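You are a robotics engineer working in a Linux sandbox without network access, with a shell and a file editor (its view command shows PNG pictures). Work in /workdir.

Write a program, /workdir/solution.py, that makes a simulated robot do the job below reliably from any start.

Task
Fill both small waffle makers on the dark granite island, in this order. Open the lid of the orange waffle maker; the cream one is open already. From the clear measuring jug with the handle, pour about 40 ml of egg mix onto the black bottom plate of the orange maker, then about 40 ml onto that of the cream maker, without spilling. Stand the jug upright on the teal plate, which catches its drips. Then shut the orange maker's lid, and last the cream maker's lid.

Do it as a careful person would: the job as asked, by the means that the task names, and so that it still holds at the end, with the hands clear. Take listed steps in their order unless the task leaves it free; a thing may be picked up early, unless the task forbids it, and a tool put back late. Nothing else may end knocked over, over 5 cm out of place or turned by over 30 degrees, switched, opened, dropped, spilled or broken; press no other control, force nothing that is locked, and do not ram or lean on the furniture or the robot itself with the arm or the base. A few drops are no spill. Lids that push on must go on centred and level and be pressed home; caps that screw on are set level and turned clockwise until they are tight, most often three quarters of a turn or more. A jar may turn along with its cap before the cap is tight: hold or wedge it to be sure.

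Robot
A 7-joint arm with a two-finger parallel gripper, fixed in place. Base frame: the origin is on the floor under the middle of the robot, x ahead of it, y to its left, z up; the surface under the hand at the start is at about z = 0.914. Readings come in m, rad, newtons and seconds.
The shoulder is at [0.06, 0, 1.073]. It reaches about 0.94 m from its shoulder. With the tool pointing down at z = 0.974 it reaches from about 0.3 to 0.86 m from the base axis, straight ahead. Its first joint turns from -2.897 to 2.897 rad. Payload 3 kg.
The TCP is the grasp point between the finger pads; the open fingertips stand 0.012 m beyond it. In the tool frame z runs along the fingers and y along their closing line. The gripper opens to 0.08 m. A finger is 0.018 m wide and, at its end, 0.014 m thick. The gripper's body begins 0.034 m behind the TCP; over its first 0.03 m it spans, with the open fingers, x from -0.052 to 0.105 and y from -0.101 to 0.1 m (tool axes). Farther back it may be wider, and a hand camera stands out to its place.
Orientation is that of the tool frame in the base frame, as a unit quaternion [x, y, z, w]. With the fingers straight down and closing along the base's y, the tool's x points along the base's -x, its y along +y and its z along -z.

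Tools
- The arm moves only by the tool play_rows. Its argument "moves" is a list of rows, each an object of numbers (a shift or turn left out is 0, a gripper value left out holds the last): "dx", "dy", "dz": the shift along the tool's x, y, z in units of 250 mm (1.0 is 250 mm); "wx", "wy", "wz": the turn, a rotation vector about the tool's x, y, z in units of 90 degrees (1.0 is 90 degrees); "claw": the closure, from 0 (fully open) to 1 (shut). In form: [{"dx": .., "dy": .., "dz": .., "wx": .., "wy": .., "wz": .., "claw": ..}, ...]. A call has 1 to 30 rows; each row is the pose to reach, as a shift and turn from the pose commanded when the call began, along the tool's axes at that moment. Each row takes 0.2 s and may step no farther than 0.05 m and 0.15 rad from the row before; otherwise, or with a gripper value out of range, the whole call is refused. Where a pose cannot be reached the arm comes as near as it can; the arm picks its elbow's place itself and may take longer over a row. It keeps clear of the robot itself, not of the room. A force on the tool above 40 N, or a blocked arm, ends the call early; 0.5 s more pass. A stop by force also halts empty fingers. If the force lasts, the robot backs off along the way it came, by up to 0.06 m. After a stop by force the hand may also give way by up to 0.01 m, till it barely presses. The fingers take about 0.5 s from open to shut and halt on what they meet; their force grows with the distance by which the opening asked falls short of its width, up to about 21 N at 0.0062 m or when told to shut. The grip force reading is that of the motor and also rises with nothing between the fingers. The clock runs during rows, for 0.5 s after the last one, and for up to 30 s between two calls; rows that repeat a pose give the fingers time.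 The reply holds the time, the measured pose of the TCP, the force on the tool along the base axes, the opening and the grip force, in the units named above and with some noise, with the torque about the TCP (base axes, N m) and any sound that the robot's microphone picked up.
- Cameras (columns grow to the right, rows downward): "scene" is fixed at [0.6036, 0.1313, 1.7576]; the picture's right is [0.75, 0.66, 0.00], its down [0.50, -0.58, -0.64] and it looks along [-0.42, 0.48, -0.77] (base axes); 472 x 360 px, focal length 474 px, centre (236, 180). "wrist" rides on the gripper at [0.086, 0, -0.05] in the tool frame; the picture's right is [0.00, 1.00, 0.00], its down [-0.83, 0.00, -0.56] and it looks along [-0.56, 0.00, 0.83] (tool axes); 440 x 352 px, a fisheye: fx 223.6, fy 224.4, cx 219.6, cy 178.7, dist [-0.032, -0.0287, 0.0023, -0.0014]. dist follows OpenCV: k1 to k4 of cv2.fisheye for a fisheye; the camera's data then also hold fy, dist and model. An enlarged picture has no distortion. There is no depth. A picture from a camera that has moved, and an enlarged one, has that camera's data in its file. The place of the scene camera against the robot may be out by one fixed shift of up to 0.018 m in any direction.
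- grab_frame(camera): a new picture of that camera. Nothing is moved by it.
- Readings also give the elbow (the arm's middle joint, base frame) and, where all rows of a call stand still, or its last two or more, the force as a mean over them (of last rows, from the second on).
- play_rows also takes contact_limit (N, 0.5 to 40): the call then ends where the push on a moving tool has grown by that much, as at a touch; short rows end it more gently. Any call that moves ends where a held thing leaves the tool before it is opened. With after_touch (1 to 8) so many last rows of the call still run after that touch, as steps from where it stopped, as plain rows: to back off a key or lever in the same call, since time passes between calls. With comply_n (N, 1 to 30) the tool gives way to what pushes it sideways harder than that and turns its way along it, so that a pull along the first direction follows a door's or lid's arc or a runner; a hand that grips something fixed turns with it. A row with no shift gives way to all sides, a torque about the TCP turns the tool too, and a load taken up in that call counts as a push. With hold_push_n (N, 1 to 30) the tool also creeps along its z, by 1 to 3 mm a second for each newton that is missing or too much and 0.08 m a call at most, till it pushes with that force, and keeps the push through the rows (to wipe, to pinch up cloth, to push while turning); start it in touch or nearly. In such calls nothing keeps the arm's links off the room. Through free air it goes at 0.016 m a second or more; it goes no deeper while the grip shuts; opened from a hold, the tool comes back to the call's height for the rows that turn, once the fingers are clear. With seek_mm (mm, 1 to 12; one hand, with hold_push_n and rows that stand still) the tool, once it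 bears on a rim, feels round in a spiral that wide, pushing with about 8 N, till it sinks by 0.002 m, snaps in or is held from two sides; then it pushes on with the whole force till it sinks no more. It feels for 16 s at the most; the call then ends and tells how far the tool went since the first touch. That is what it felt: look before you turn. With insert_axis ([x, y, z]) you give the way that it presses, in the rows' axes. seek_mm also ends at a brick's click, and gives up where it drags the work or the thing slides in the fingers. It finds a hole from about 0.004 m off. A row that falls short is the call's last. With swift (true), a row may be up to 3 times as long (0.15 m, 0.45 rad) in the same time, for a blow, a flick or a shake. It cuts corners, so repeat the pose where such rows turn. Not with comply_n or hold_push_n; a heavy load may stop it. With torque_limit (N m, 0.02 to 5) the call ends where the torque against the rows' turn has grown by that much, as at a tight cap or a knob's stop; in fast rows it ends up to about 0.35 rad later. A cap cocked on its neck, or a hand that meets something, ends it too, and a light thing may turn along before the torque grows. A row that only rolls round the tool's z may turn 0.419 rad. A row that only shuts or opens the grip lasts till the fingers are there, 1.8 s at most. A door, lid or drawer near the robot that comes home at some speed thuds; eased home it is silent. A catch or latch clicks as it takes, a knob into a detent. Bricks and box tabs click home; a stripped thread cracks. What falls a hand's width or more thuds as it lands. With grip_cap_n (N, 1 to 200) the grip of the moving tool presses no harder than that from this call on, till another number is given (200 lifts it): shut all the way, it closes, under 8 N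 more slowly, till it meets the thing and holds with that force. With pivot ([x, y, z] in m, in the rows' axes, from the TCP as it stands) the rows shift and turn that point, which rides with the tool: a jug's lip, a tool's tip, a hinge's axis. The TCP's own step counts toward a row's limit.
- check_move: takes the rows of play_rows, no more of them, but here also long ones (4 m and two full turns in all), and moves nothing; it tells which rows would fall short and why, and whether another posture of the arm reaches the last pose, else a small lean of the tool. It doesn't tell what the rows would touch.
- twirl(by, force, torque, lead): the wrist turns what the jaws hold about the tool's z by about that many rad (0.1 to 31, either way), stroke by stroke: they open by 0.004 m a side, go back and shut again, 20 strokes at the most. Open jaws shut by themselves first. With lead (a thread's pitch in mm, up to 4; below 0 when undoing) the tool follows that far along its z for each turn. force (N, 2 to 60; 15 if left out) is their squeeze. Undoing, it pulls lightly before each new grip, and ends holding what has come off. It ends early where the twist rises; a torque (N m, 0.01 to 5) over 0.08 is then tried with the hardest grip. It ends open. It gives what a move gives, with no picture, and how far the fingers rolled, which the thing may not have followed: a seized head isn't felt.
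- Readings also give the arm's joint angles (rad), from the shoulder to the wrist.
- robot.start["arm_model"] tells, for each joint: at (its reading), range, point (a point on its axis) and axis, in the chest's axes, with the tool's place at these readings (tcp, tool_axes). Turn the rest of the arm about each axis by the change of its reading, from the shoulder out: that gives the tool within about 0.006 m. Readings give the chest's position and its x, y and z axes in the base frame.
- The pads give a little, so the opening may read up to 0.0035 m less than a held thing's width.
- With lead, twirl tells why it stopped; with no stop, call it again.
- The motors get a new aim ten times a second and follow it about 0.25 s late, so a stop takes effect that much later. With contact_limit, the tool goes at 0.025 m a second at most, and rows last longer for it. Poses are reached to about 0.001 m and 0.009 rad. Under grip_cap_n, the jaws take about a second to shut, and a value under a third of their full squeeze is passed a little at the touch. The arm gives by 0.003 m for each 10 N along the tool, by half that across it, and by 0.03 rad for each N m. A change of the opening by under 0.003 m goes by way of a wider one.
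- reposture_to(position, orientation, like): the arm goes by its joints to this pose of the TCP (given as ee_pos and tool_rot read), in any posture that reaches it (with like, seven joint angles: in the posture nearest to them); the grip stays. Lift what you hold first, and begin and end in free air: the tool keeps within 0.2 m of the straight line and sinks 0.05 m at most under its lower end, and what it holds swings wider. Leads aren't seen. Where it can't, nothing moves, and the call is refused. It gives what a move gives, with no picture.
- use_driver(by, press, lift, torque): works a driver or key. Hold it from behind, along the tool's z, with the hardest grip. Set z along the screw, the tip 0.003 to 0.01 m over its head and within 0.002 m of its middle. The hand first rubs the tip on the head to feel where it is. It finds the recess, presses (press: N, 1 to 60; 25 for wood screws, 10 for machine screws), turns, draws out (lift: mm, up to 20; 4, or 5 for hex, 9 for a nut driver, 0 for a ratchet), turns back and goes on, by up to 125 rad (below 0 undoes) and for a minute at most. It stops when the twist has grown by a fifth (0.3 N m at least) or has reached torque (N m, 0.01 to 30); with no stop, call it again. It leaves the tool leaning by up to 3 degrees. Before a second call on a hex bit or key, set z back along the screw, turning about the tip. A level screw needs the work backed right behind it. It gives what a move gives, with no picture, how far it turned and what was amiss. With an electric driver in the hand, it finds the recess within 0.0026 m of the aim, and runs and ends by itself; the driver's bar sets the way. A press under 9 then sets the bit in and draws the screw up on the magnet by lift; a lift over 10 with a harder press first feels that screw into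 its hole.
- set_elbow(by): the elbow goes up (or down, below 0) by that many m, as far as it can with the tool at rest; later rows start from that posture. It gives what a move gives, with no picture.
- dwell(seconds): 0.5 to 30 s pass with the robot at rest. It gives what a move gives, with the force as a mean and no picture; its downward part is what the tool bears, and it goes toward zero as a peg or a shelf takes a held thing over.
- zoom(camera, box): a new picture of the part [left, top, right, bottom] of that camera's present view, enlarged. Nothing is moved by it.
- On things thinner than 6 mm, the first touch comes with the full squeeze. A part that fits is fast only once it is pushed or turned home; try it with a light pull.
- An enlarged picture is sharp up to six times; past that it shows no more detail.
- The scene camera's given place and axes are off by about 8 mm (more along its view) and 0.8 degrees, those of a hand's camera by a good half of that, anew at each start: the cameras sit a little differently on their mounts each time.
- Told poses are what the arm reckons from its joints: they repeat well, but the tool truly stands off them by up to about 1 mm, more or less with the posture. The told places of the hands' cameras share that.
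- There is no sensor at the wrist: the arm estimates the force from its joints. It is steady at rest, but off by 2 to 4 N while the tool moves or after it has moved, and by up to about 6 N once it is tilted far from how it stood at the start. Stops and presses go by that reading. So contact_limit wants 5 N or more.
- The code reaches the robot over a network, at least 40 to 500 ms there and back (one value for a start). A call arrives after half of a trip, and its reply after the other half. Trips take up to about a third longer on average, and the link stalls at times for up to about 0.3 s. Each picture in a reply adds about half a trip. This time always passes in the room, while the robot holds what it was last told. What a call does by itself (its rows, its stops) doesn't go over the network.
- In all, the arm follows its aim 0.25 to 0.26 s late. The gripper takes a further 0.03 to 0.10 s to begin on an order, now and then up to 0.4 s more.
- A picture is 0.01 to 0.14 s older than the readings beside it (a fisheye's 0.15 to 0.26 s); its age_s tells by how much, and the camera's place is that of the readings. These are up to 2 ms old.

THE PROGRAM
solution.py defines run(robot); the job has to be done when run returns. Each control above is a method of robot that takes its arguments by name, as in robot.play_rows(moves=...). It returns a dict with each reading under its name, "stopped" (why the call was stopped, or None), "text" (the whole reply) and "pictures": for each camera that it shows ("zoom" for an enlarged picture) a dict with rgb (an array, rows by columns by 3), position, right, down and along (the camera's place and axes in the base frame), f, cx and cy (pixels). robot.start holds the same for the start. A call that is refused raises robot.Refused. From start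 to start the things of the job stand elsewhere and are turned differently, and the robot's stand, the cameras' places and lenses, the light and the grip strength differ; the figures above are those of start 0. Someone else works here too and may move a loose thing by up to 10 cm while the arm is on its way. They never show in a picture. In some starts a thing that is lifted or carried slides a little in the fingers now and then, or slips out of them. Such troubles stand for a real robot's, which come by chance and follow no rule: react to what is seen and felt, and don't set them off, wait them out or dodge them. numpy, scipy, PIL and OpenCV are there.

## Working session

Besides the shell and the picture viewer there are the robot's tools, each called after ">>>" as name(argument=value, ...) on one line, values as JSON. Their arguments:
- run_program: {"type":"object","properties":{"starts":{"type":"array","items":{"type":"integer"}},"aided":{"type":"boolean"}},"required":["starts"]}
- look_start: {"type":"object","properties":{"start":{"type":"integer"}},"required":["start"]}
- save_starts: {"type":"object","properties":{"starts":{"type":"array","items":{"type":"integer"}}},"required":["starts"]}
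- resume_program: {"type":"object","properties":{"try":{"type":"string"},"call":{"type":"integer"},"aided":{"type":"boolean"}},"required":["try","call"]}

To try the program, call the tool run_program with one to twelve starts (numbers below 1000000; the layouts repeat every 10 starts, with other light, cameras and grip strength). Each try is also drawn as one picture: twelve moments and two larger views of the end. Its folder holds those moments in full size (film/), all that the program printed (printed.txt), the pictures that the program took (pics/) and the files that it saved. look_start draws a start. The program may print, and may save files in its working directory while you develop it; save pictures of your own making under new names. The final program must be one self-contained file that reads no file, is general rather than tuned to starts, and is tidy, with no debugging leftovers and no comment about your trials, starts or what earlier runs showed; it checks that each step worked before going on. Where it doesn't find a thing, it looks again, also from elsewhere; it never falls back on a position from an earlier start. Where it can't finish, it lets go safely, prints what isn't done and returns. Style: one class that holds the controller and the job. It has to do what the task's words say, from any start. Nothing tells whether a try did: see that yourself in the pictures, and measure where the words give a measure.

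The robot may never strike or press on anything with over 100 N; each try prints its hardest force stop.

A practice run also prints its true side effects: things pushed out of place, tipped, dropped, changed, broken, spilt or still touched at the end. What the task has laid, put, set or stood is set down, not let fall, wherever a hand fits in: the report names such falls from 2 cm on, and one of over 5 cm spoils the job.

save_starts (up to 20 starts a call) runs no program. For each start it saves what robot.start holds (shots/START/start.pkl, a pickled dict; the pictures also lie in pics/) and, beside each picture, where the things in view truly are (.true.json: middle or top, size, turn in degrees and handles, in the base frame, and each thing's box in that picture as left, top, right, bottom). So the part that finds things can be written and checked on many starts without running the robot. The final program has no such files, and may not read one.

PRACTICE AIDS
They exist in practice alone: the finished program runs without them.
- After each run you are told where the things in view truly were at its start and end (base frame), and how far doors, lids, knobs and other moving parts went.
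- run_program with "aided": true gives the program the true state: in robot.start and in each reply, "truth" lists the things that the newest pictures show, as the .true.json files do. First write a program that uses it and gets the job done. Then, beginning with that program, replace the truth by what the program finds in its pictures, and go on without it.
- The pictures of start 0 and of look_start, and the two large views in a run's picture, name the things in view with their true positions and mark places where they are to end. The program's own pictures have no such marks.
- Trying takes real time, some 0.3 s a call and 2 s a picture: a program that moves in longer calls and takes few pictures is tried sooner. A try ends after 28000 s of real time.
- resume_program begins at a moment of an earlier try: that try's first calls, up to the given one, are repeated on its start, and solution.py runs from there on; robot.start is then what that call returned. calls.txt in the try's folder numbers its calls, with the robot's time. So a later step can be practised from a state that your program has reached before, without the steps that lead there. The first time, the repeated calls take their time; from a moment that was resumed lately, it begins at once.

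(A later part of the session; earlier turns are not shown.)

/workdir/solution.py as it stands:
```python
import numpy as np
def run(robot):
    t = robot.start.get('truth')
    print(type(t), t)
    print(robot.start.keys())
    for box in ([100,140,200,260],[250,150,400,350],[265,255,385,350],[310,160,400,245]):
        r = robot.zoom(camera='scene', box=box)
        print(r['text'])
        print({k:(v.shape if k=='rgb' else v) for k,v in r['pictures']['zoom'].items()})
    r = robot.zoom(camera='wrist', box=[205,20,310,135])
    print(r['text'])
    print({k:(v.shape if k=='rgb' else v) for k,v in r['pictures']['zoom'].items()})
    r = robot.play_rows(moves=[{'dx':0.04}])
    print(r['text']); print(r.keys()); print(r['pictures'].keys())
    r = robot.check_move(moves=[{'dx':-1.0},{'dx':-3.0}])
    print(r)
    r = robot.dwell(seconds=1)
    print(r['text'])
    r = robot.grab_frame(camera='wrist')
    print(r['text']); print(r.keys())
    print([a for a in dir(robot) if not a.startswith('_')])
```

>>> run_program(starts=[0], aided=true)

```text
start 0: the program ran to its end; ended at 4 s after 9 calls; force stops 0; side effects: none; picture: runs/002_start0/film.png
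truly, at the start (base frame, m): orange waffle maker lid middle [0.475, 0.513, 0.981], turned to -0.0 degrees (shut 0.0, open 102.0); measuring jug middle [0.09, 0.441, 0.986], turned 162.0 degrees; orange waffle maker middle [0.481, 0.522, 0.942], turned -126.0 degrees; cream waffle maker middle [0.371, 0.595, 0.943], turned -120.0 degrees; side plate middle [0.22, 0.795, 0.924], turned 180.0 degrees; cream waffle maker lid middle [0.417, 0.676, 1.035], turned to 102.0 degrees (shut 0.0, open 102.0); blender cup middle [-0.122, 0.542, 1.195], turned -176.0 degrees; blender lid middle [-0.122, 0.542, 1.107], turned -176.0 degrees; pulse key middle [-0.079, 0.432, 1.016], slid to -0.0 (shut 0.0, open 0.002); blend key middle [-0.114, 0.43, 1.016], slid to -0.0 (shut 0.0, open 0.002); power key middle [-0.15, 0.427, 1.016], slid to -0.0 (shut 0.0, open 0.002)
truly, at the end (base frame, m): orange waffle maker lid middle [0.475, 0.513, 0.981], turned to -0.0 degrees (shut 0.0, open 102.0); measuring jug middle [0.09, 0.441, 0.986], turned 162.0 degrees; orange waffle maker middle [0.481, 0.522, 0.942], turned -126.0 degrees; cream waffle maker middle [0.371, 0.595, 0.943], turned -120.0 degrees; side plate middle [0.22, 0.795, 0.924], turned 180.0 degrees; cream waffle maker lid middle [0.417, 0.676, 1.035], turned to 102.0 degrees (shut 0.0, open 102.0); blender cup middle [-0.122, 0.542, 1.195], turned -176.0 degrees; blender lid middle [-0.122, 0.542, 1.107], turned -176.0 degrees; pulse key middle [-0.079, 0.432, 1.016], slid to -0.0 (shut 0.0, open 0.002); blend key middle [-0.114, 0.43, 1.016], slid to -0.0 (shut 0.0, open 0.002); power key middle [-0.15, 0.427, 1.016], slid to -0.0 (shut 0.0, open 0.002); blender base middle [-0.125, 0.521, 1.02], turned -176.0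 degrees
truly, parts that move: orange waffle maker lid turns from 0 (shut) to 102 (open) degrees: -0 at the start, -0 to -0 on the way, -0 at the end; cream waffle maker lid turns from 0 (shut) to 102 (open) degrees: 102 at the start, 102 to 102 on the way, 102 at the end; pulse key slides from 0 (shut) to 2 (open) mm: -0 at the start, -0 to -0 on the way, -0 at the end; blend key slides from 0 (shut) to 2 (open) mm: -0 at the start, -0 to -0 on the way, -0 at the end; power key slides from 0 (shut) to 2 (open) mm: -0 at the start, -0 to -0 on the way, -0 at the end
5, 0.513, 0.981], 'handles': [[0.426, 0.446, 0.98]], 'moves': 'turns', 'axis': [-0.81, 0.59, 0.0], 'pivot': [0.518, 0.573, 0.966], 'now': -0.0, 'shut_open': [0.0, 102.0]}, {'name': 'measuring jug', 'centre': [0.09, 0.441, 0.986], 'size': [0.173, 0.12, 0.145], 'yaw': 162.0, 'tilt': 0, 'foot_top_z': [0.914, 1.059], 'handles': [[0.014, 0.466, 0.994]]}, {'name': 'orange waffle maker', 'centre': [0.481, 0.522, 0.942], 'size': [0.145, 0.122, 0.057], 'yaw': -126.0, 'tilt': 0, 'foot_top_z': [0.914, 0.971]}, {'name': 'cream waffle maker', 'centre': [0.371, 0.595, 0.943], 'size': [0.145, 0.122, 0.057], 'yaw': -120.0, 'tilt': 0, 'foot_top_z': [0.914, 0.971]}, {'name': 'side plate', 'centre': [0.22, 0.795, 0.924], 'size': [0.2, 0.197, 0.02], 'yaw': 180.0, 'tilt': 0, 'foot_top_z': [0.914, 0.934]}, {'name': 'cream waffle maker lid', 'centre': [0.417, 0.676, 1.035], 'handles': [[0.425, 0.689, 1.116]], 'moves': 'turns', 'axis': [-0.87, 0.5, 0.0], 'pivot': [0.402, 0.649, 0.966], 'now': 102.0, 'shut_open': [0.0, 102.0]}, {'name': 'blender cup', 'centre': [-0.122, 0.542, 1.195], 'size': [0.097, 0.097, 0.175], 'yaw': -176.0, 'tilt': 180, 'foot_top_z': [1.108, 1.283]}, {'name': 'blender lid', 'centre': [-0.122, 0.542, 1.107], 'size':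 [0.107, 0.107, 0.038], 'yaw': -176.0, 'tilt': 180, 'foot_top_z': [1.088, 1.126]}, {'name': 'pulse key', 'centre': [-0.079, 0.432, 1.016], 'handles': [[-0.078, 0.43, 1.017]], 'moves': 'slides', 'axis': [-0.06, 0.91, -0.4], 'now': -0.0, 'shut_open': [0.0, 0.002]}, {'name': 'blend key', 'centre': [-0.114, 0.43, 1.016], 'handles': [[-0.114, 0.427, 1.017]], 'moves': 'slides', 'axis': [-0.06, 0.91, -0.4], 'now': -0.0, 'shut_open': [0.0, 0.002]}, {'name': 'power key', 'centre': [-0.15, 0.427, 1.016], 'handles': [[-0.15, 0.425, 1.017]], 'moves': 'slides', 'axis': [-0.06, 0.91, -0.4], 'now': -0.0, 'shut_open': [0.0, 0.002]}, {'name': 'blender base', 'centre': [-0.125, 0.521, 1.02], 'size': [0.186, 0.229, 0.212], 'yaw': -176.0, 'tilt': 0, 'foot_top_z': [0.914, 1.126]}], 'pictures': {}}
time: 3.8
ee_pos: [0.1138, 0.3767, 1.343]
tool_rot: [0.0, 1.0, 0.0, 0.0]
ft_force: [-1.3, -1.7, 0.5]
mean force: [-1.27, -1.55, 0.46]
ft_torque: [0.23, -0.38, 0.1]
finger_gap: 0.08
grip_force: 0.1
joint angles: [1.262, -0.468, 0.113, 1.833, 0.051, 1.773, 1.374]
elbow: [0.0299, -0.063, 1.3919]
chest position: [0.0, 0.0, 1.073]
chest axes: [[1.0, 0.0, 0.0], [0.0, 1.0, 0.0], [0.0, 0.0, 1.0]]
taken
dict_keys(['stopped', 'text', 'taken', 'truth', 'pictures'])
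['Refused', 'start']
```

```bash
cd /workdir; ls -R runs/002_start0; cat runs/002_start0/calls.txt; cut -c1-600 runs/002_start0/printed.txt
```

```text
runs/002_start0:
calls.txt
film
film.png
pics
printed.txt
solution.py

runs/002_start0/film:
00_0s.png
01_0s.png
02_0s.png
03_0s.png
04_0s.png
05_0s.png
06_4s.png
07_4s.png
08_4s.png
09_4s.png
10_4s.png
11_4s.png

runs/002_start0/pics:
000_scene.json
000_scene.png
000_wrist.json
000_wrist.png
001_zoom.json
001_zoom.png
002_zoom.json
002_zoom.png
003_zoom.json
003_zoom.png
004_zoom.json
004_zoom.png
005_zoom.json
005_zoom.png
009_wrist.json
009_wrist.png
1 0.2 s zoom
2 0.4 s zoom
3 0.6 s zoom
4 0.8 s zoom
5 1.1 s zoom
6 2.0 s play_rows
7 2.1 s check_move
8 3.8 s dwell
9 3.9 s grab_frame
<class 'list'> [{'name': 'orange waffle maker lid', 'centre': [0.475, 0.513, 0.981], 'handles': [[0.426, 0.446, 0.98]], 'moves': 'turns', 'axis': [-0.81, 0.59, 0.0], 'pivot': [0.518, 0.573, 0.966], 'now': -0.0, 'shut_open': [0.0, 102.0]}, {'name': 'measuring jug', 'centre': [0.09, 0.441, 0.986], 'size': [0.173, 0.12, 0.145], 'yaw': 162.0, 'tilt': 0, 'foot_top_z': [0.914, 1.059], 'handles': [[0.014, 0.466, 0.994]]}, {'name': 'orange waffle maker', 'centre': [0.481, 0.522, 0.942], 'size': [0.145, 0.122, 0.057], 'yaw': -126.0, 'tilt': 0, 'foot_top_z': [0.914, 0.971]}, {'name': 'cream waffle maker
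dict_keys(['stopped', 'text', 'time', 'ee_pos', 'tool_rot', 'ft_force', 'ft_torque', 'finger_gap', 'grip_force', 'joint angles', 'elbow', 'chest position', 'chest axes', 'truth', 'pictures', 'arm_model'])
3.00 times; it has an f, cx and cy of its own
{'position': array([0.6036, 0.1313, 1.7576]), 'right': array([0.7538, 0.6571, 0.    ]), 'down': array([ 0.5046, -0.5789, -0.6405]), 'along': array([-0.4209,  0.4828, -0.768 ]), 'f': 1421.9, 'cx': 494.0, 'cy': 120.0, 'age_s': 0.084, 'rgb': (360, 472, 3)}
1.80 times; it has an f, cx and cy of its own
{'position': array([0.6036, 0.1313, 1.7576]), 'right': array([0.7538, 0.6571, 0.    ]), 'down': array([ 0.5046, -0.5789, -0.6405]), 'along': array([-0.4209,  0.4828, -0.768 ]), 'f': 853.2, 'cx': 75.8, 'cy': 54.0, 'age_s': 0.039, 'rgb': (360, 472, 3)}
3.79 times; it has an f, cx and cy of its own
{'position': array([0.6036, 0.1313, 1.7576]), 'right': array([0.7538, 0.6571, 0.    ]), 'down': array([ 0.5046, -0.5789, -0.6405]), 'along': array([-0.4209,  0.4828, -0.768 ]), 'f': 1796.1, 'cx': -101.3, 'cy': -284.2, 'age_s': 0.039, 'rgb': (360, 472, 3)}
4.24 times; it has an f, cx and cy of its own
{'position': array([0.6036, 0.1313, 1.7576]), 'right': array([0.7538, 0.6571, 0.    ]), 'down': array([ 0.5046, -0.5789, -0.6405]), 'along': array([-0.4209,  0.4828, -0.768 ]), 'f': 2007.4, 'cx': -268.0, 'cy': 84.7, 'age_s': 0.08, 'rgb': (360, 472, 3)}
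2.51 times; it has an f, cx and cy of its own
{'position': array([0.0371, 0.3763, 1.3937]), 'right': array([2.1e-03, 1.0e+00, 8.0e-04]), 'down': array([ 0.8269, -0.0022,  0.5624]), 'along': array([ 5.624e-01, -6.000e-04, -8.269e-01]), 'f': 562.0, 'cx': 85.5, 'cy': 550.8, 'age_s': 0.228, 'rgb': (440, 440, 3)}
time: 2.0
ee_pos: [0.1137, 0.3767, 1.3428]
tool_rot: [0.0, 1.0, 0.0, 0.001]
ft_force: [-1.5, -1.3, 0.9]
ft_torque: [0.15, -0.43, 0.09]
finger_gap: 0.08
grip_force: 0.0
joint angles: [1.262, -0.468, 0.113, 1.833, 0.051, 1.773, 1.374]
elbow: [0.0299, -0.063, 1.3919]
joints allow a turn about the tool's z of: [0.0, -5.585]
chest position: [0.0, 0.0, 1.073]
chest axes: [[1.0, 0.0, 0.0], [0.0, 1.0, 0.0], [0.0, 0.0, 1.0]]
dict_keys(['stopped', 'text', 'time', 'ee_pos', 'tool_rot', 'ft_force', 'ft_torque', 'finger_gap', 'grip_force', 'joint angles', 'elbow', "joints allow a turn about the tool's z of", 'chest position', 'chest axes', 'truth', 'pictures'])
dict_keys([])
{'stopped': None, 'text': 'would fall short: row 2 (row 2: the arm is stretched; short by 0.301 m and 0.0 rad; no clear posture reaches the last pose from here)', 'would fall short': 'row 2 (row 2: the arm is stretched; short by 0.301 m and 0.0 rad; no clear posture reaches the last pose from here)', 'truth': [{'name': 'orange waffle maker lid', 'centre': [0.475, 0.513, 0.981], 'handles': [[0.426, 0.446, 0.98]], 'moves': 'turns', 'axis': [-0.81, 0.59, 0.0], 'pivot': [0.518, 0.573, 0.966], 'now': -0.0, 'shut_open': [0.0, 102.0]}, {'name': 'measuring jug', 'centre': [0.09, 0.441, 0.986], 'size':
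time: 3.8
ee_pos: [0.1138, 0.3767, 1.343]
tool_rot: [0.0, 1.0, 0.0, 0.0]
ft_force: [-1.3, -1.7, 0.5]
mean force: [-1.27, -1.55, 0.46]
ft_torque: [0.23, -0.38, 0.1]
finger_gap: 0.08
grip_force: 0.1
joint angles: [1.262, -0.468, 0.113, 1.833, 0.051, 1.773, 1.374]
elbow: [0.0299, -0.063, 1.3919]
chest position: [0.0, 0.0, 1.073]
chest axes: [[1.0, 0.0, 0.0], [0.0, 1.0, 0.0], [0.0, 0.0, 1.0]]
taken
dict_keys(['stopped', 'text', 'taken', 'truth', 'pictures'])
['Refused', 'start']
```

```bash
cd /workdir; cat > tmp/tile.py <<'E'
import sys,cv2,numpy as np
# usage: tile.py out ncol scale files...
out=sys.argv[1];n=int(sys.argv[2]);sc=float(sys.argv[3])
ims=[]
for f in sys.argv[4:]:
    im=cv2.imread(f)
    im=cv2.resize(im,None,fx=sc,fy=sc,interpolation=cv2.INTER_CUBIC if sc>1 else cv2.INTER_AREA)
    cv2.putText(im,f.split('/')[-1][:-4],(4,14),0,0.45,(0,255,255),1)
    ims.append(im)
h=max(i.shape[0] for i in ims);w=max(i.shape[1] for i in ims)
ims=[cv2.copyMakeBorder(i,0,h-i.shape[0],0,w-i.shape[1],0) for i in ims]
while len(ims)%n: ims.append(np.zeros_like(ims[0]))
cv2.imwrite(out,np.vstack([np.hstack(ims[i:i+n]) for i in range(0,len(ims),n)]))
E
python3 tmp/tile.py tmp/a.png 3 1.4 runs/002_start0/pics/00[1-5]_zoom.png
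```

```text
(no output)
```

View /workdir/tmp/a.png

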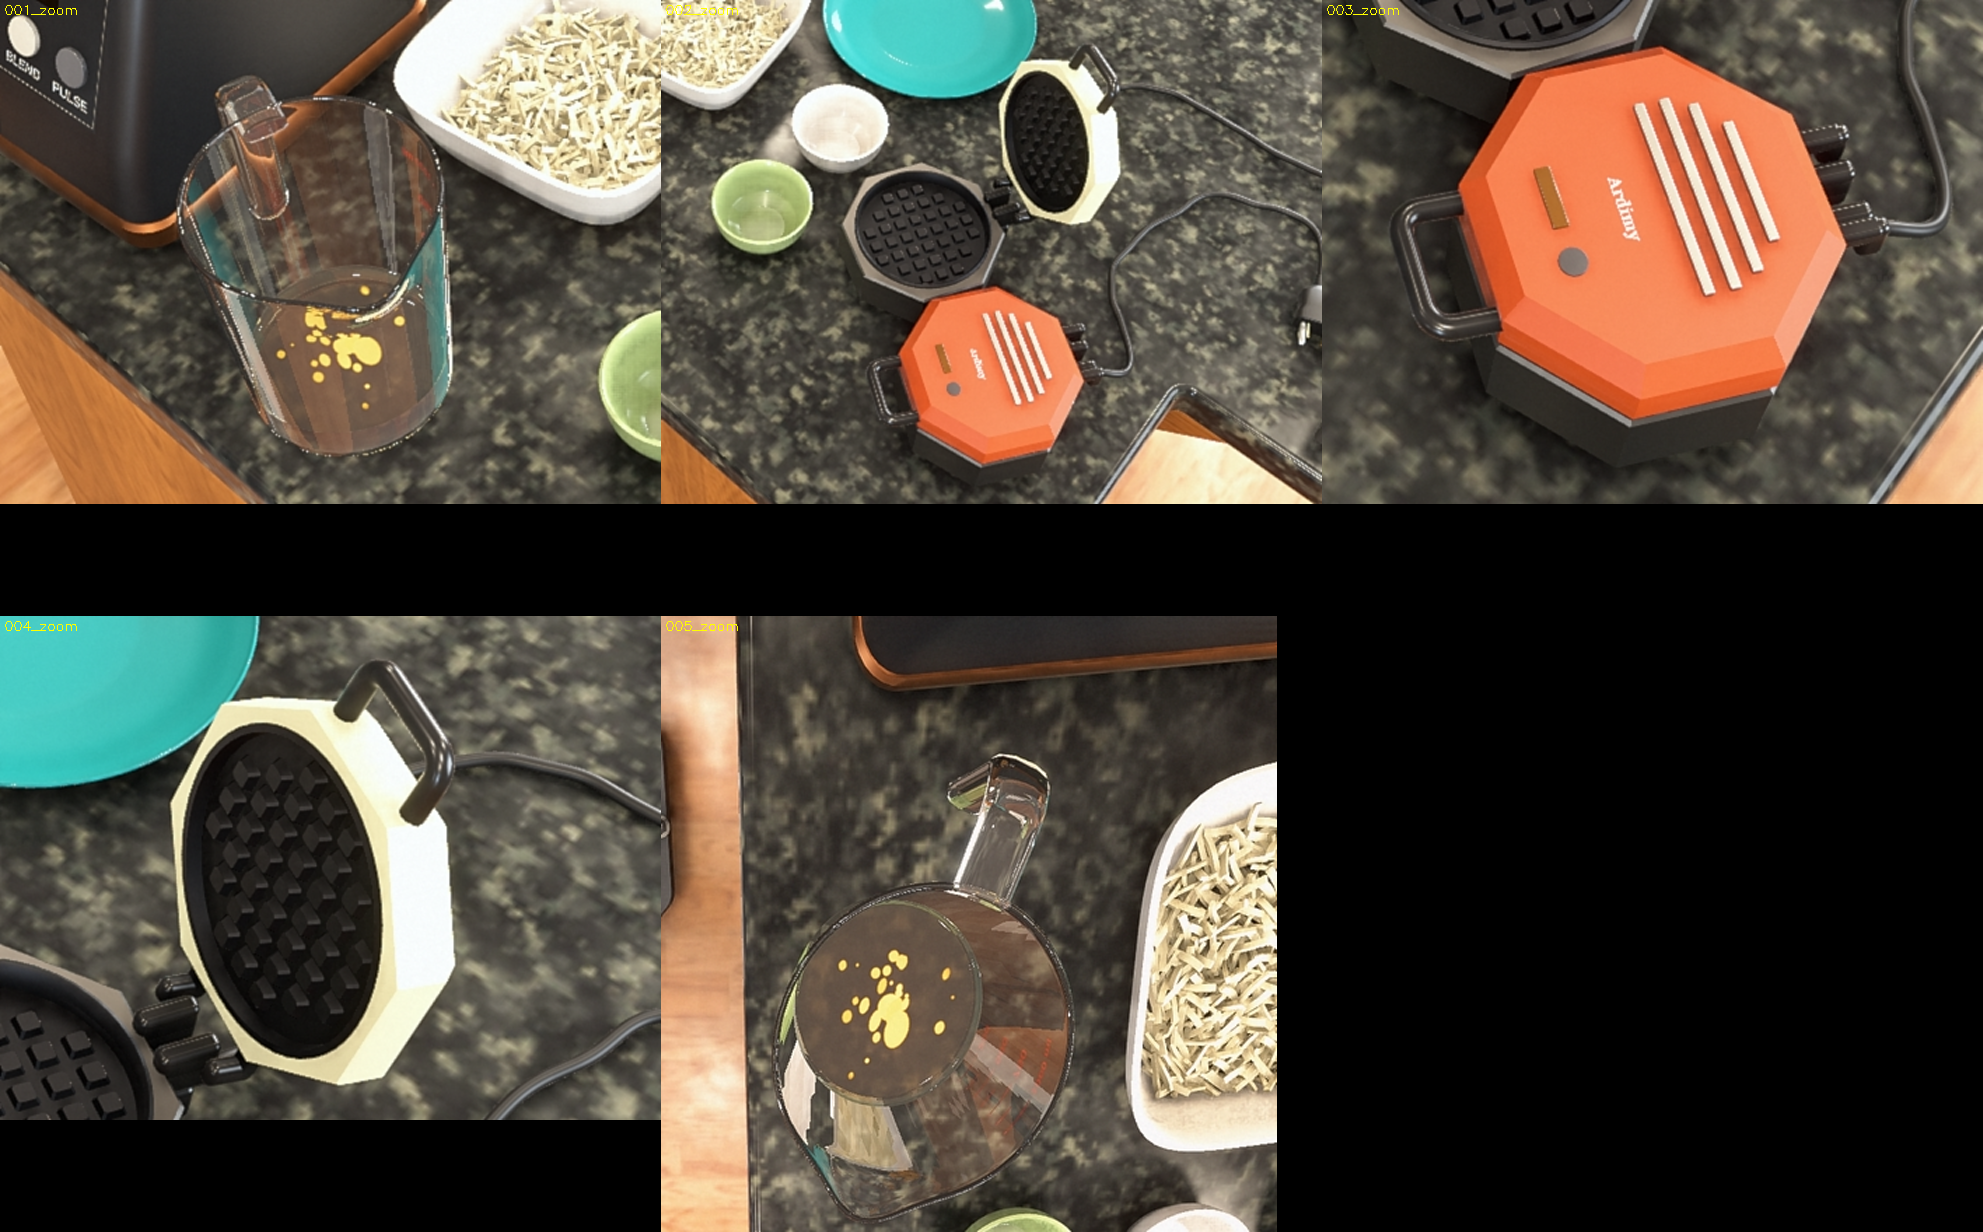

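View /workdir/runs/002_start0/film.png

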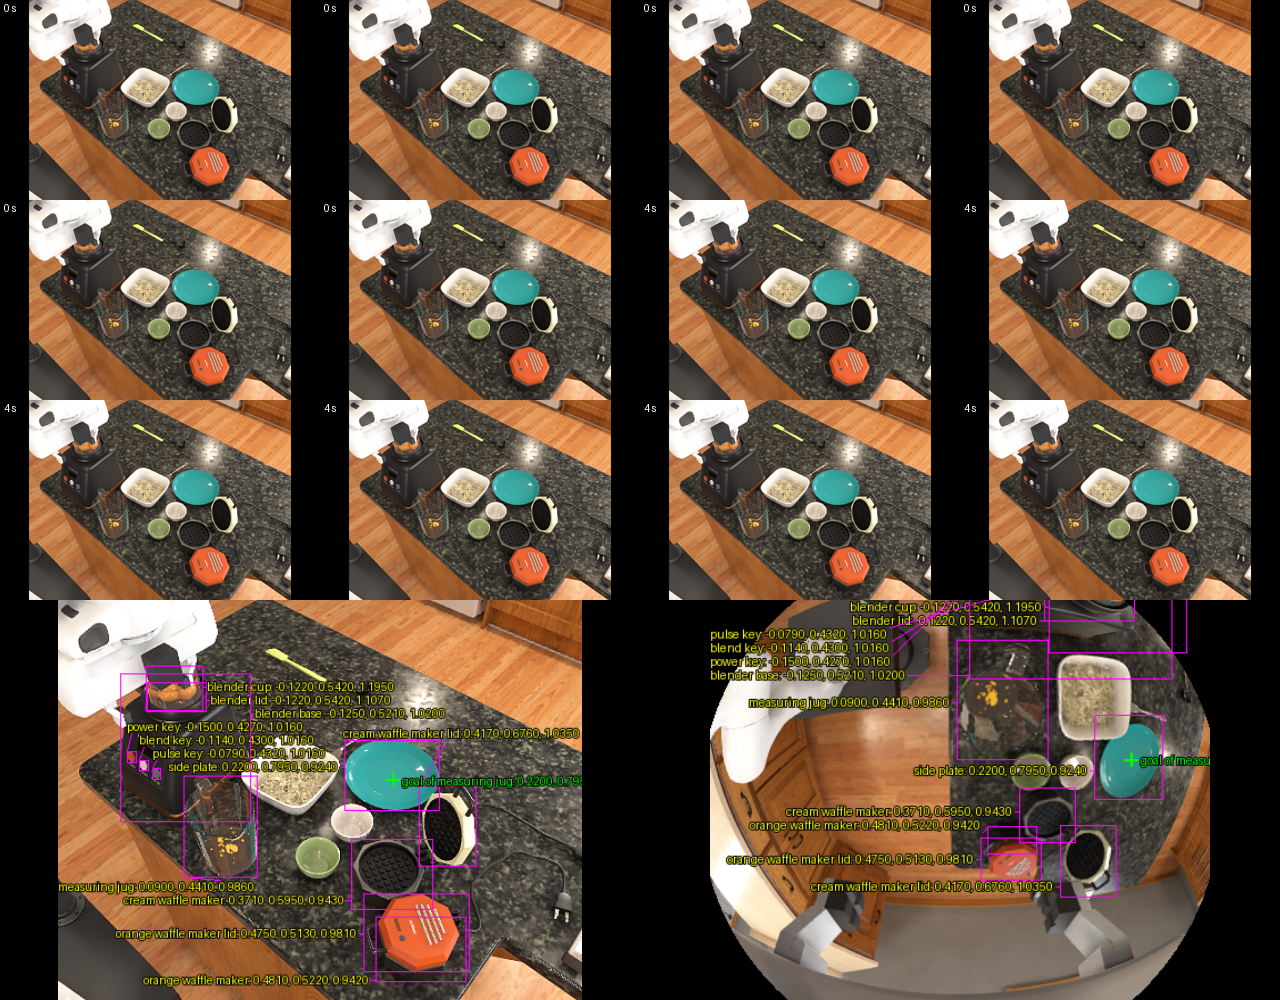

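```bash
cd /workdir; mkdir -p dev; cat > dev/base.py <<'E'
import math, pickle, time
import numpy as np, cv2
from scipy.spatial.transform import Rotation as Rot, Slerp
np.set_printoptions(precision=4, suppress=True, linewidth=160)
Z = np.array([0., 0., 1.])
def unit(v):
    v = np.asarray(v, float); return v / np.linalg.norm(v)
def heading(a): return np.array([math.cos(a), math.sin(a), 0.])
def rotvec(v): return Rot.from_rotvec(v).as_matrix()
def tool_axes(az, pitch):
    """tool z leans from straight down toward az by pitch; tool x (camera side) ... x = -heading at pitch 0"""
    h = heading(az)
    z = -Z * math.cos(pitch) + h * math.sin(pitch)
    x = -h * math.cos(pitch) - Z * math.sin(pitch)
    return np.column_stack([x, np.cross(z, x), z])
CAM_P = np.array([0.0868, 0, -0.0506]); CAM_TILT = math.asin(0.5624)
class Arm:
    def __init__(s, m, chest):
        s.q0 = np.array(m['at']); s.rng = np.array(m['range']); s.pt = np.array(m['point']) + chest
        s.ax = np.array([unit(a) for a in m['axis']]); s.p0 = np.array(m['tcp']) + chest; s.R0 = np.array(m['tool_axes']).T
    def fk(s, q):
        R = np.eye(3); t = np.zeros(3); pts = []; axs = []
        for i in range(7):
            p = R @ s.pt[i] + t; a = R @ s.ax[i]; pts.append(p); axs.append(a)
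            d = q[i] - s.q0[i]; K = np.array([[0, -a[2], a[1]], [a[2], 0, -a[0]], [-a[1], a[0], 0]])
            Q = np.eye(3) + math.sin(d) * K + (1 - math.cos(d)) * K @ K
            R = Q @ R; t = Q @ (t - p) + p
        return R @ s.p0 + t, R @ s.R0, np.array(pts), np.array(axs)
class Bot:
    def __init__(s, robot):
        s.robot = robot; s.r = robot.start; s.claw = 0.0; s.take(robot.start); s.log = []
        s.truth = {}
        s.note(robot.start)
    def note(s, r):
        for t in r.get('truth', []): s.truth[t['name']] = t
    def take(s, r):
        if 'ee_pos' in r:
            s.r = r; s.p = np.array(r['ee_pos'], float); s.R = Rot.from_quat(r['tool_rot']).as_matrix(); s.q = np.array(r['joint angles'])
        return r
    def play(s, poses, claw=None, **kw):
        if claw is not None: s.claw = claw
        for k in range(0, len(poses), 30):
            rows = []
            for p, R in poses[k:k + 30]:
                d = s.R.T @ (p - s.p) / 0.25; w = Rot.from_matrix(s.R.T @ R).as_rotvec() / (math.pi / 2)
                rows.append(dict(dx=d[0], dy=d[1], dz=d[2], wx=w[0], wy=w[1], wz=w[2], claw=s.claw))
            rows = [{a: float(b) for a, b in r.items()} for r in rows]
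            r = s.take(s.robot.play_rows(moves=rows, **kw))
            if r['stopped']:
                print('STOP', r['stopped']); break
        return r
    def line(s, p0, R0, p1, R1, dp=0.04, da=0.12):
        w = Rot.from_matrix(R1 @ R0.T).as_rotvec()
        n = max(1, math.ceil(np.linalg.norm(p1 - p0) / dp), math.ceil(np.linalg.norm(w) / da))
        return [(p0 + (p1 - p0) * k / n, rotvec(w * k / n) @ R0) for k in range(1, n + 1)]
    def go(s, p=None, R=None, dp=0.04, da=0.12, claw=None, **kw):
        p = s.p if p is None else np.asarray(p, float); R = s.R if R is None else R
        r = s.play(s.line(s.p, s.R, p, R, dp, da), claw, **kw)
        e = np.linalg.norm(s.p - p); a = Rot.from_matrix(s.R.T @ R).magnitude()
        if e > 0.003 or a > 0.02: print('  go: off by', round(e, 4), round(a, 3), 'q', s.q, [l for l in r['text'].split('\n') if 'short' in l])
        return r
    def cam_pose(s, eye, az, look):
        """tool pose with the wrist camera at eye, looking toward az, 'look' rad off straight down"""
        R = tool_axes(az, look - CAM_TILT)
        return np.asarray(eye) - R @ CAM_P, R
    def wzoom(s, point, half):
        pic = s.r0pic
    def wrist_px(s, P):
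        c = s.p + s.R @ CAM_P
        al = s.R @ np.array([-math.sin(CAM_TILT), 0, math.cos(CAM_TILT)]); ri = s.R[:, 1]; dn = np.cross(al, ri)
        v = np.array([ri, dn, al]) @ (np.asarray(P) - c)
        th = math.atan2(math.hypot(v[0], v[1]), v[2]); td = th * (1 - 0.032 * th**2 - 0.0287 * th**4 + 0.0023 * th**6 - 0.0014 * th**8)
        k = td / max(1e-9, math.hypot(v[0], v[1]))
        return np.array([219.6 + 223.6 * k * v[0], 178.7 + 224.4 * k * v[1]]), np.linalg.norm(v)
    def wzoom(s, P, size):
        u, d = s.wrist_px(P); h = 224 * size / d / 2
        box = [max(0, u[0] - h), max(0, u[1] - h), min(440, u[0] + h), min(352, u[1] + h)]
        r = s.robot.zoom(camera='wrist', box=[int(round(b)) for b in box]); s.note(r)
        return r['pictures']['zoom']
    def szoom(s, P, size):
        c = s.robot.start['pictures'].get('scene') or s.scene()
        v = np.array([c['right'], c['down'], c['along']]) @ (np.asarray(P) - c['position'])
        u = np.array([c['cx'], c['cy']]) + c['f'] * v[:2] / v[2]; h = c['f'] * size / v[2] / 2
        box = [max(0, u[0] - h), max(0, u[1] - h), min(472, u[0] + h), min(360, u[1] + h)]
        r = s.robot.zoom(camera='scene', box=[int(round(b)) for b in box]); s.note(r)
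        return r['pictures']['zoom']
    def scene(s):
        r = s.robot.grab_frame(camera='scene'); s.note(r); return r['pictures']['scene']
    def wrist(s):
        r = s.robot.grab_frame(camera='wrist'); s.note(r); return r['pictures']['wrist']
E
cat > dev/e1.py <<'E'
def run(robot):
    b = Bot(robot)
    for w in (1.0, -1.0):
        print(robot.check_move(moves=[{'wz': w * k * 0.2} for k in range(1, 20)])['text'][:300])
    j = b.truth['measuring jug']; c = np.array(j['centre']); yaw = math.radians(j['yaw'])
    ax = c - 0.018 * heading(yaw)
    b.go(np.array([0.42, 0.02, 1.3]))
    for az, look, d in [(45, 0, 0.3), (45, 40, 0.3), (45, 80, 0.26), (45, 88, 0.26), (75, 80, 0.28), (110, 70, 0.28), (135, 60, 0.28), (135, 30, 0.3)]:
        az = math.radians(az); look = math.radians(look)
        v = heading(az) * math.sin(look) - Z * math.cos(look)
        eye = c - v * d
        if look < 0.1:
            p, R = b.cam_pose(eye + [0, 0, 0.02], az, math.radians(25))
        else:
            p, R = b.cam_pose(eye, az, min(look, math.radians(70)))
        print(az, look, p)
        b.go(p, R)
        b.wzoom(c, 0.22)
        print(b.q, b.r.get("joints allow a turn about the tool's z of"))
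E
cat dev/base.py dev/e1.py > solution.py
```

```text
(no output)
```

>>> run_program(starts=[1], aided=true)

```text
start 1: the program ran to its end; ended at 14 s after 19 calls; force stops 0; side effects: none; picture: runs/003_start1/film.png
truly, at the start (base frame, m): orange waffle maker lid middle [0.698, 0.027, 0.981], turned to -0.0 degrees (shut 0.0, open 102.0); measuring jug middle [0.393, 0.244, 0.986], turned 135.0 degrees; orange waffle maker middle [0.71, 0.029, 0.942], turned -171.0 degrees; cream waffle maker middle [0.683, 0.159, 0.943], turned -165.0 degrees; side plate middle [0.769, 0.436, 0.924], turned 50.0 degrees; cream waffle maker lid middle [0.773, 0.183, 1.035], turned to 102.0 degrees (shut 0.0, open 102.0); green pinch bowl middle [0.548, 0.195, 0.935], turned 135.0 degrees
truly, at the end (base frame, m): orange waffle maker lid middle [0.698, 0.027, 0.981], turned to -0.0 degrees (shut 0.0, open 102.0); measuring jug middle [0.393, 0.244, 0.986], turned 135.0 degrees; orange waffle maker middle [0.71, 0.029, 0.942], turned -171.0 degrees; cream waffle maker middle [0.683, 0.159, 0.943], turned -165.0 degrees; side plate middle [0.769, 0.436, 0.924], turned 50.0 degrees; cream waffle maker lid middle [0.773, 0.183, 1.035], turned to 102.0 degrees (shut 0.0, open 102.0); green pinch bowl middle [0.548, 0.195, 0.935], turned 135.0 degrees; blender cup middle [0.297, 0.47, 1.195], turned 139.0 degrees; white pinch bowl middle [0.619, 0.269, 0.935], turned 135.0 degrees; blender lid middle [0.297, 0.47, 1.107], turned 139.0 degrees; square white bowl middle [0.506, 0.392, 0.945], turned 143.0 degrees; blend key middle [0.223, 0.385, 1.016], slid to -0.0 (shut 0.0, open 0.002); blender base middle [0.28, 0.456, 1.02], turned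 139.0 degrees; power key middle [0.196, 0.409, 1.016], slid to -0.0 (shut 0.0, open 0.002); fork middle [0.635, 0.508, 0.925], turned -137.0 degrees
truly, parts that move: orange waffle maker lid turns from 0 (shut) to 102 (open) degrees: -0 at the start, -0 to -0 on the way, -0 at the end; cream waffle maker lid turns from 0 (shut) to 102 (open) degrees: 102 at the start, 102 to 102 on the way, 102 at the end; pulse key slides from 0 (shut) to 2 (open) mm: -0 at the start, -0 to -0 on the way, -0 at the end; blend key slides from 0 (shut) to 2 (open) mm: -0 at the start, -0 to -0 on the way, -0 at the end; power key slides from 0 (shut) to 2 (open) mm: -0 at the start, -0 to -0 on the way, -0 at the end
would fall short: row 12, 13, 14, 15, 16, 17, 18, 19 (row 12: the arm would meet the robot's body; short by 0.0 m and 0.105 rad; another posture of the arm reaches the last pose)
would fall short: row 18, 19 (row 18: joint 1, 7 at its end (1 is at the shoulder); short by 0.002 m and 0.262 rad; another posture of the arm reaches the last pose)
0.7853981633974483 0.0 [0.4478 0.2988 1.2421]
[ 0.288 -0.115  0.353  1.724  0.012  1.686 -0.154] [2.269, -3.491]
0.7853981633974483 0.6981317007977318 [0.3213 0.1723 1.1742]
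[ 0.33  -0.883  0.171  2.571  0.176  1.346 -0.365] [1.571, -4.538]
0.7853981633974483 1.3962634015954636 [0.2827 0.1337 1.0408]
  go: off by 0.0541 0.196 q [ 0.215 -1.297  0.274  3.03   0.517  1.047 -0.625] ["out of reach, approached as far as the arm can: row 4 (row 4: the arm would meet the robot's body; short by 0.025 m and 0.087 rad)"]
[ 0.215 -1.297  0.274  3.03   0.517  1.047 -0.625] [1.047, -2.967]
0.7853981633974483 1.53588974175501 [0.28   0.131  1.0048]
  go: off by 0.0833 0.185 q [ 0.014 -1.381  0.443  3.03   0.749  1.162 -0.799] ["out of reach, approached as far as the arm can: row 1 (row 1: the arm would meet the robot's body; short by 0.024 m and 0.052 rad)"]
[ 0.014 -1.381  0.443  3.03   0.749  1.162 -0.799] [0.175, -2.793]
1.3089969389957472 1.3962634015954636 [0.3475 0.0742 1.0443]
  go: off by 0.0936 0.527 q [-0.031 -1.386  0.454  3.032  0.794  1.182 -0.876] ["out of reach, approached as far as the arm can: row 1 (row 1: the arm would meet the robot's body; short by 0.015 m and 0.087 rad)"]
[-0.031 -1.386  0.454  3.032  0.794  1.182 -0.876] [0.0, -2.793]
1.9198621771937625 1.2217304763960306 [0.4488 0.0907 1.0915]
[ 0.035 -0.347 -0.059  2.416  0.565  1.36  -2.145] [4.363, -1.571]
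2.356194490192345 1.0471975511965976 [0.4936 0.1434 1.1182]
[ 0.133 -0.15   0.03   2.108  0.372  1.471 -2.285] [4.363, -1.396]
2.356194490192345 0.5235987755982988 [0.4405 0.1965 1.189 ]
[ 0.187 -0.45   0.264  2.213  0.045  1.337 -1.932] [4.887, -1.92]
```

```bash
cd /workdir; python3 tmp/tile.py tmp/a.png 4 1.1 runs/003_start1/pics/*_zoom.png
```

```text
(no output)
```

View /workdir/tmp/a.png

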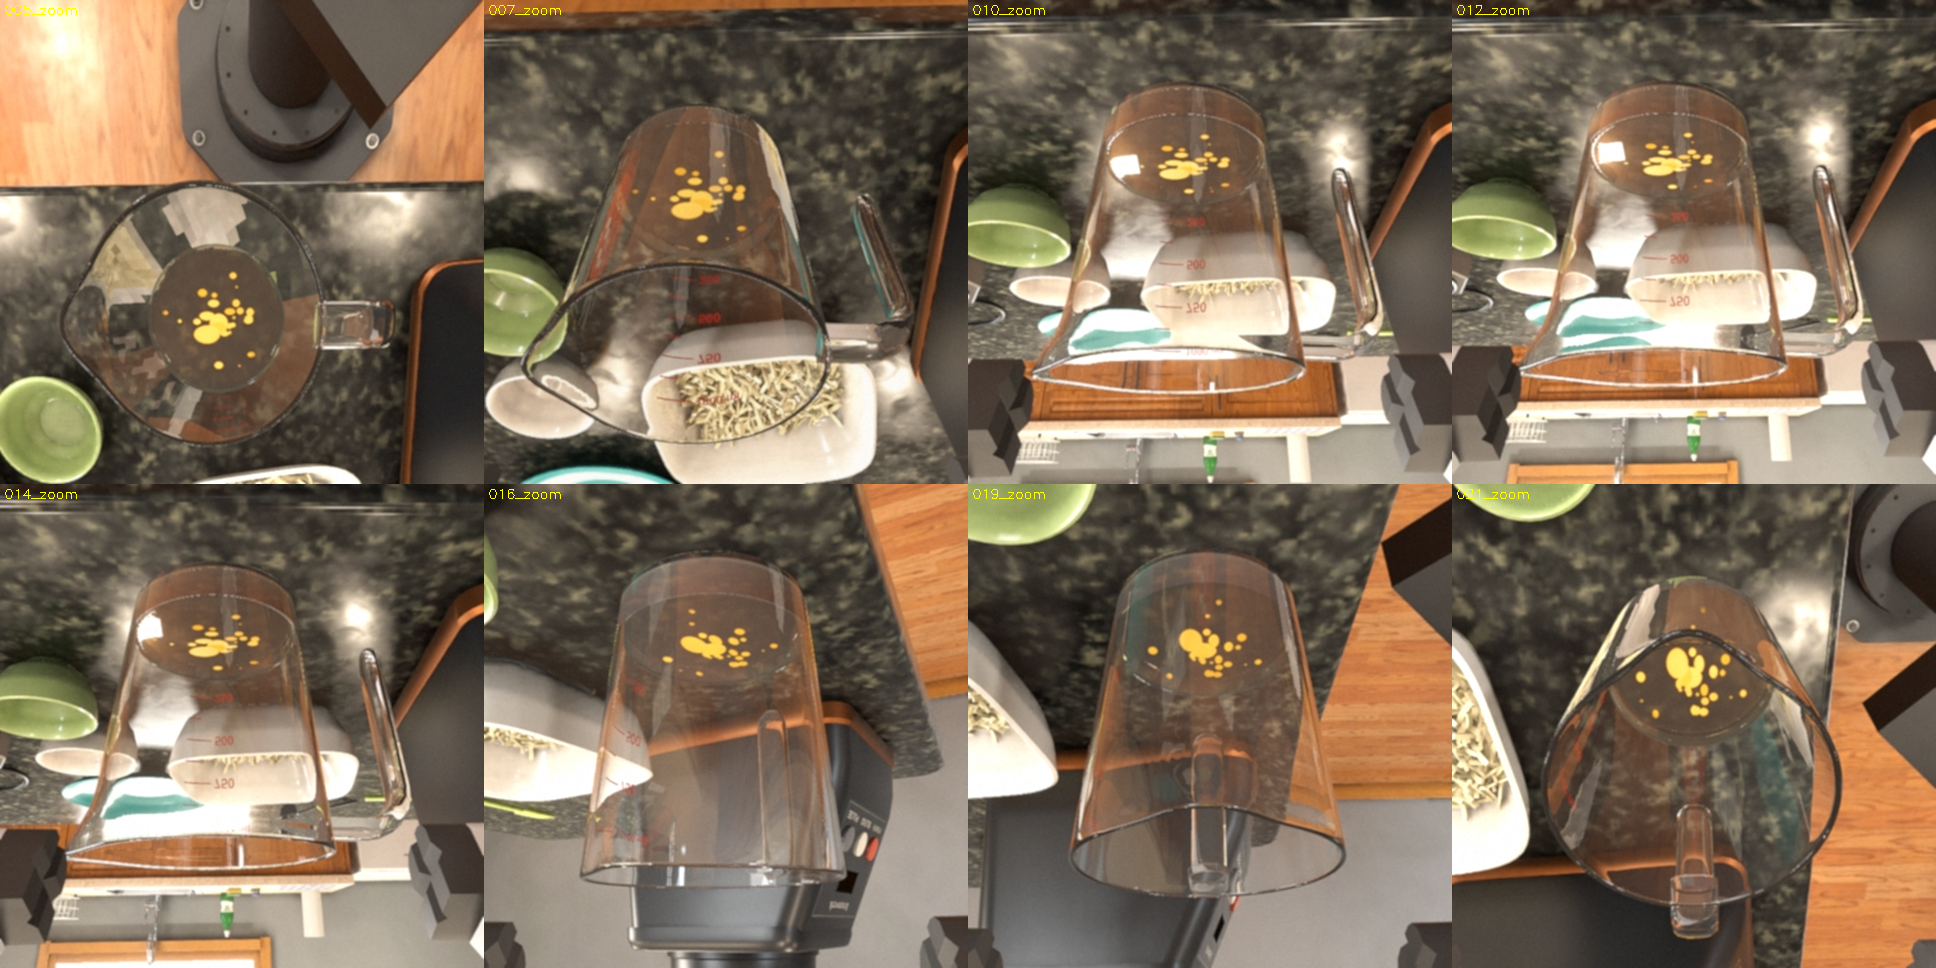

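```bash
cd /workdir; cat > dev/vis.py <<'E'
import json, cv2, numpy as np, math, pickle, glob
np.set_printoptions(precision=4, suppress=True, linewidth=160)
def load(path):
    path = path[:-4] if path.endswith('.png') else path
    c = json.load(open(path + '.json'))
    c = {k: (np.array(v) if isinstance(v, list) else v) for k, v in c.items()}
    c['rgb'] = cv2.imread(path + '.png')[:, :, ::-1].copy()
    return c
def project(c, P):
    P = np.asarray(P, float)
    v = (P - c['position']) @ np.array([c['right'], c['down'], c['along']]).T
    if 'dist' in c:
        r = np.hypot(v[..., 0], v[..., 1]); th = np.arctan2(r, v[..., 2]); k = c['dist']
        td = th * (1 + k[0] * th**2 + k[1] * th**4 + k[2] * th**6 + k[3] * th**8) / np.maximum(r, 1e-9)
        return np.stack([c['cx'] + c['f'] * td * v[..., 0], c['cy'] + c['fy'] * td * v[..., 1]], -1)
    return np.stack([c['cx'] + c['f'] * v[..., 0] / v[..., 2], c['cy'] + c['f'] * v[..., 1] / v[..., 2]], -1)
def rectify(c, o, ex, ey, xr, yr, res, grid=0.01):
    xs = np.arange(xr[0], xr[1], res); ys = np.arange(yr[1], yr[0], -res)
    P = np.asarray(o) + xs[None, :, None] * np.asarray(ex) + ys[:, None, None] * np.asarray(ey)
    u = (project(c, P) - 0.5).astype(np.float32)
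    im = cv2.remap(c['rgb'][:, :, ::-1], u[..., 0], u[..., 1], cv2.INTER_CUBIC)
    if grid:
        for x in np.arange(math.ceil(xr[0] / grid), xr[1] / grid):
            for y in np.arange(math.ceil(yr[0] / grid), yr[1] / grid):
                px = (int(round((x * grid - xr[0]) / res)), int(round((yr[1] - y * grid) / res)))
                cv2.circle(im, px, 2 if (x % 5 == 0 and y % 5 == 0) else 1, (0, 255, 0) if (x % 5 == 0 or y % 5 == 0) else (255, 255, 0), -1)
            cv2.putText(im, '%d' % round(x * grid * 100), (int((x * grid - xr[0]) / res) - 5, 12), 0, 0.4, (0, 255, 255), 1)
        for y in np.arange(math.ceil(yr[0] / grid), yr[1] / grid):
            cv2.putText(im, '%d' % round(y * grid * 100), (2, int((yr[1] - y * grid) / res) + 4), 0, 0.4, (0, 255, 255), 1)
    return im
def heading(a): return np.array([math.cos(a), math.sin(a), 0.])
Z = np.array([0, 0, 1.])
E
cat > tmp/r1.py <<'E'
import sys; sys.path.insert(0,'dev')
from vis import *
h=heading(math.radians(135)); o=np.array([0.393,0.244,0.914]); s=np.cross(Z,h)
a=rectify(load('runs/003_start1/pics/012_zoom'),o,h,Z,(-0.1,0.1),(-0.03,0.17),0.0002)
b=rectify(load('runs/003_start1/pics/005_zoom'),o+0.145*Z,h,s,(-0.1,0.1),(-0.1,0.1),0.0002)
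cv2.imwrite('tmp/a.png',np.hstack([a[:1000,:1000],b[:1000,:1000]]))
E
python3 tmp/r1.py
```

```text
(no output)
```

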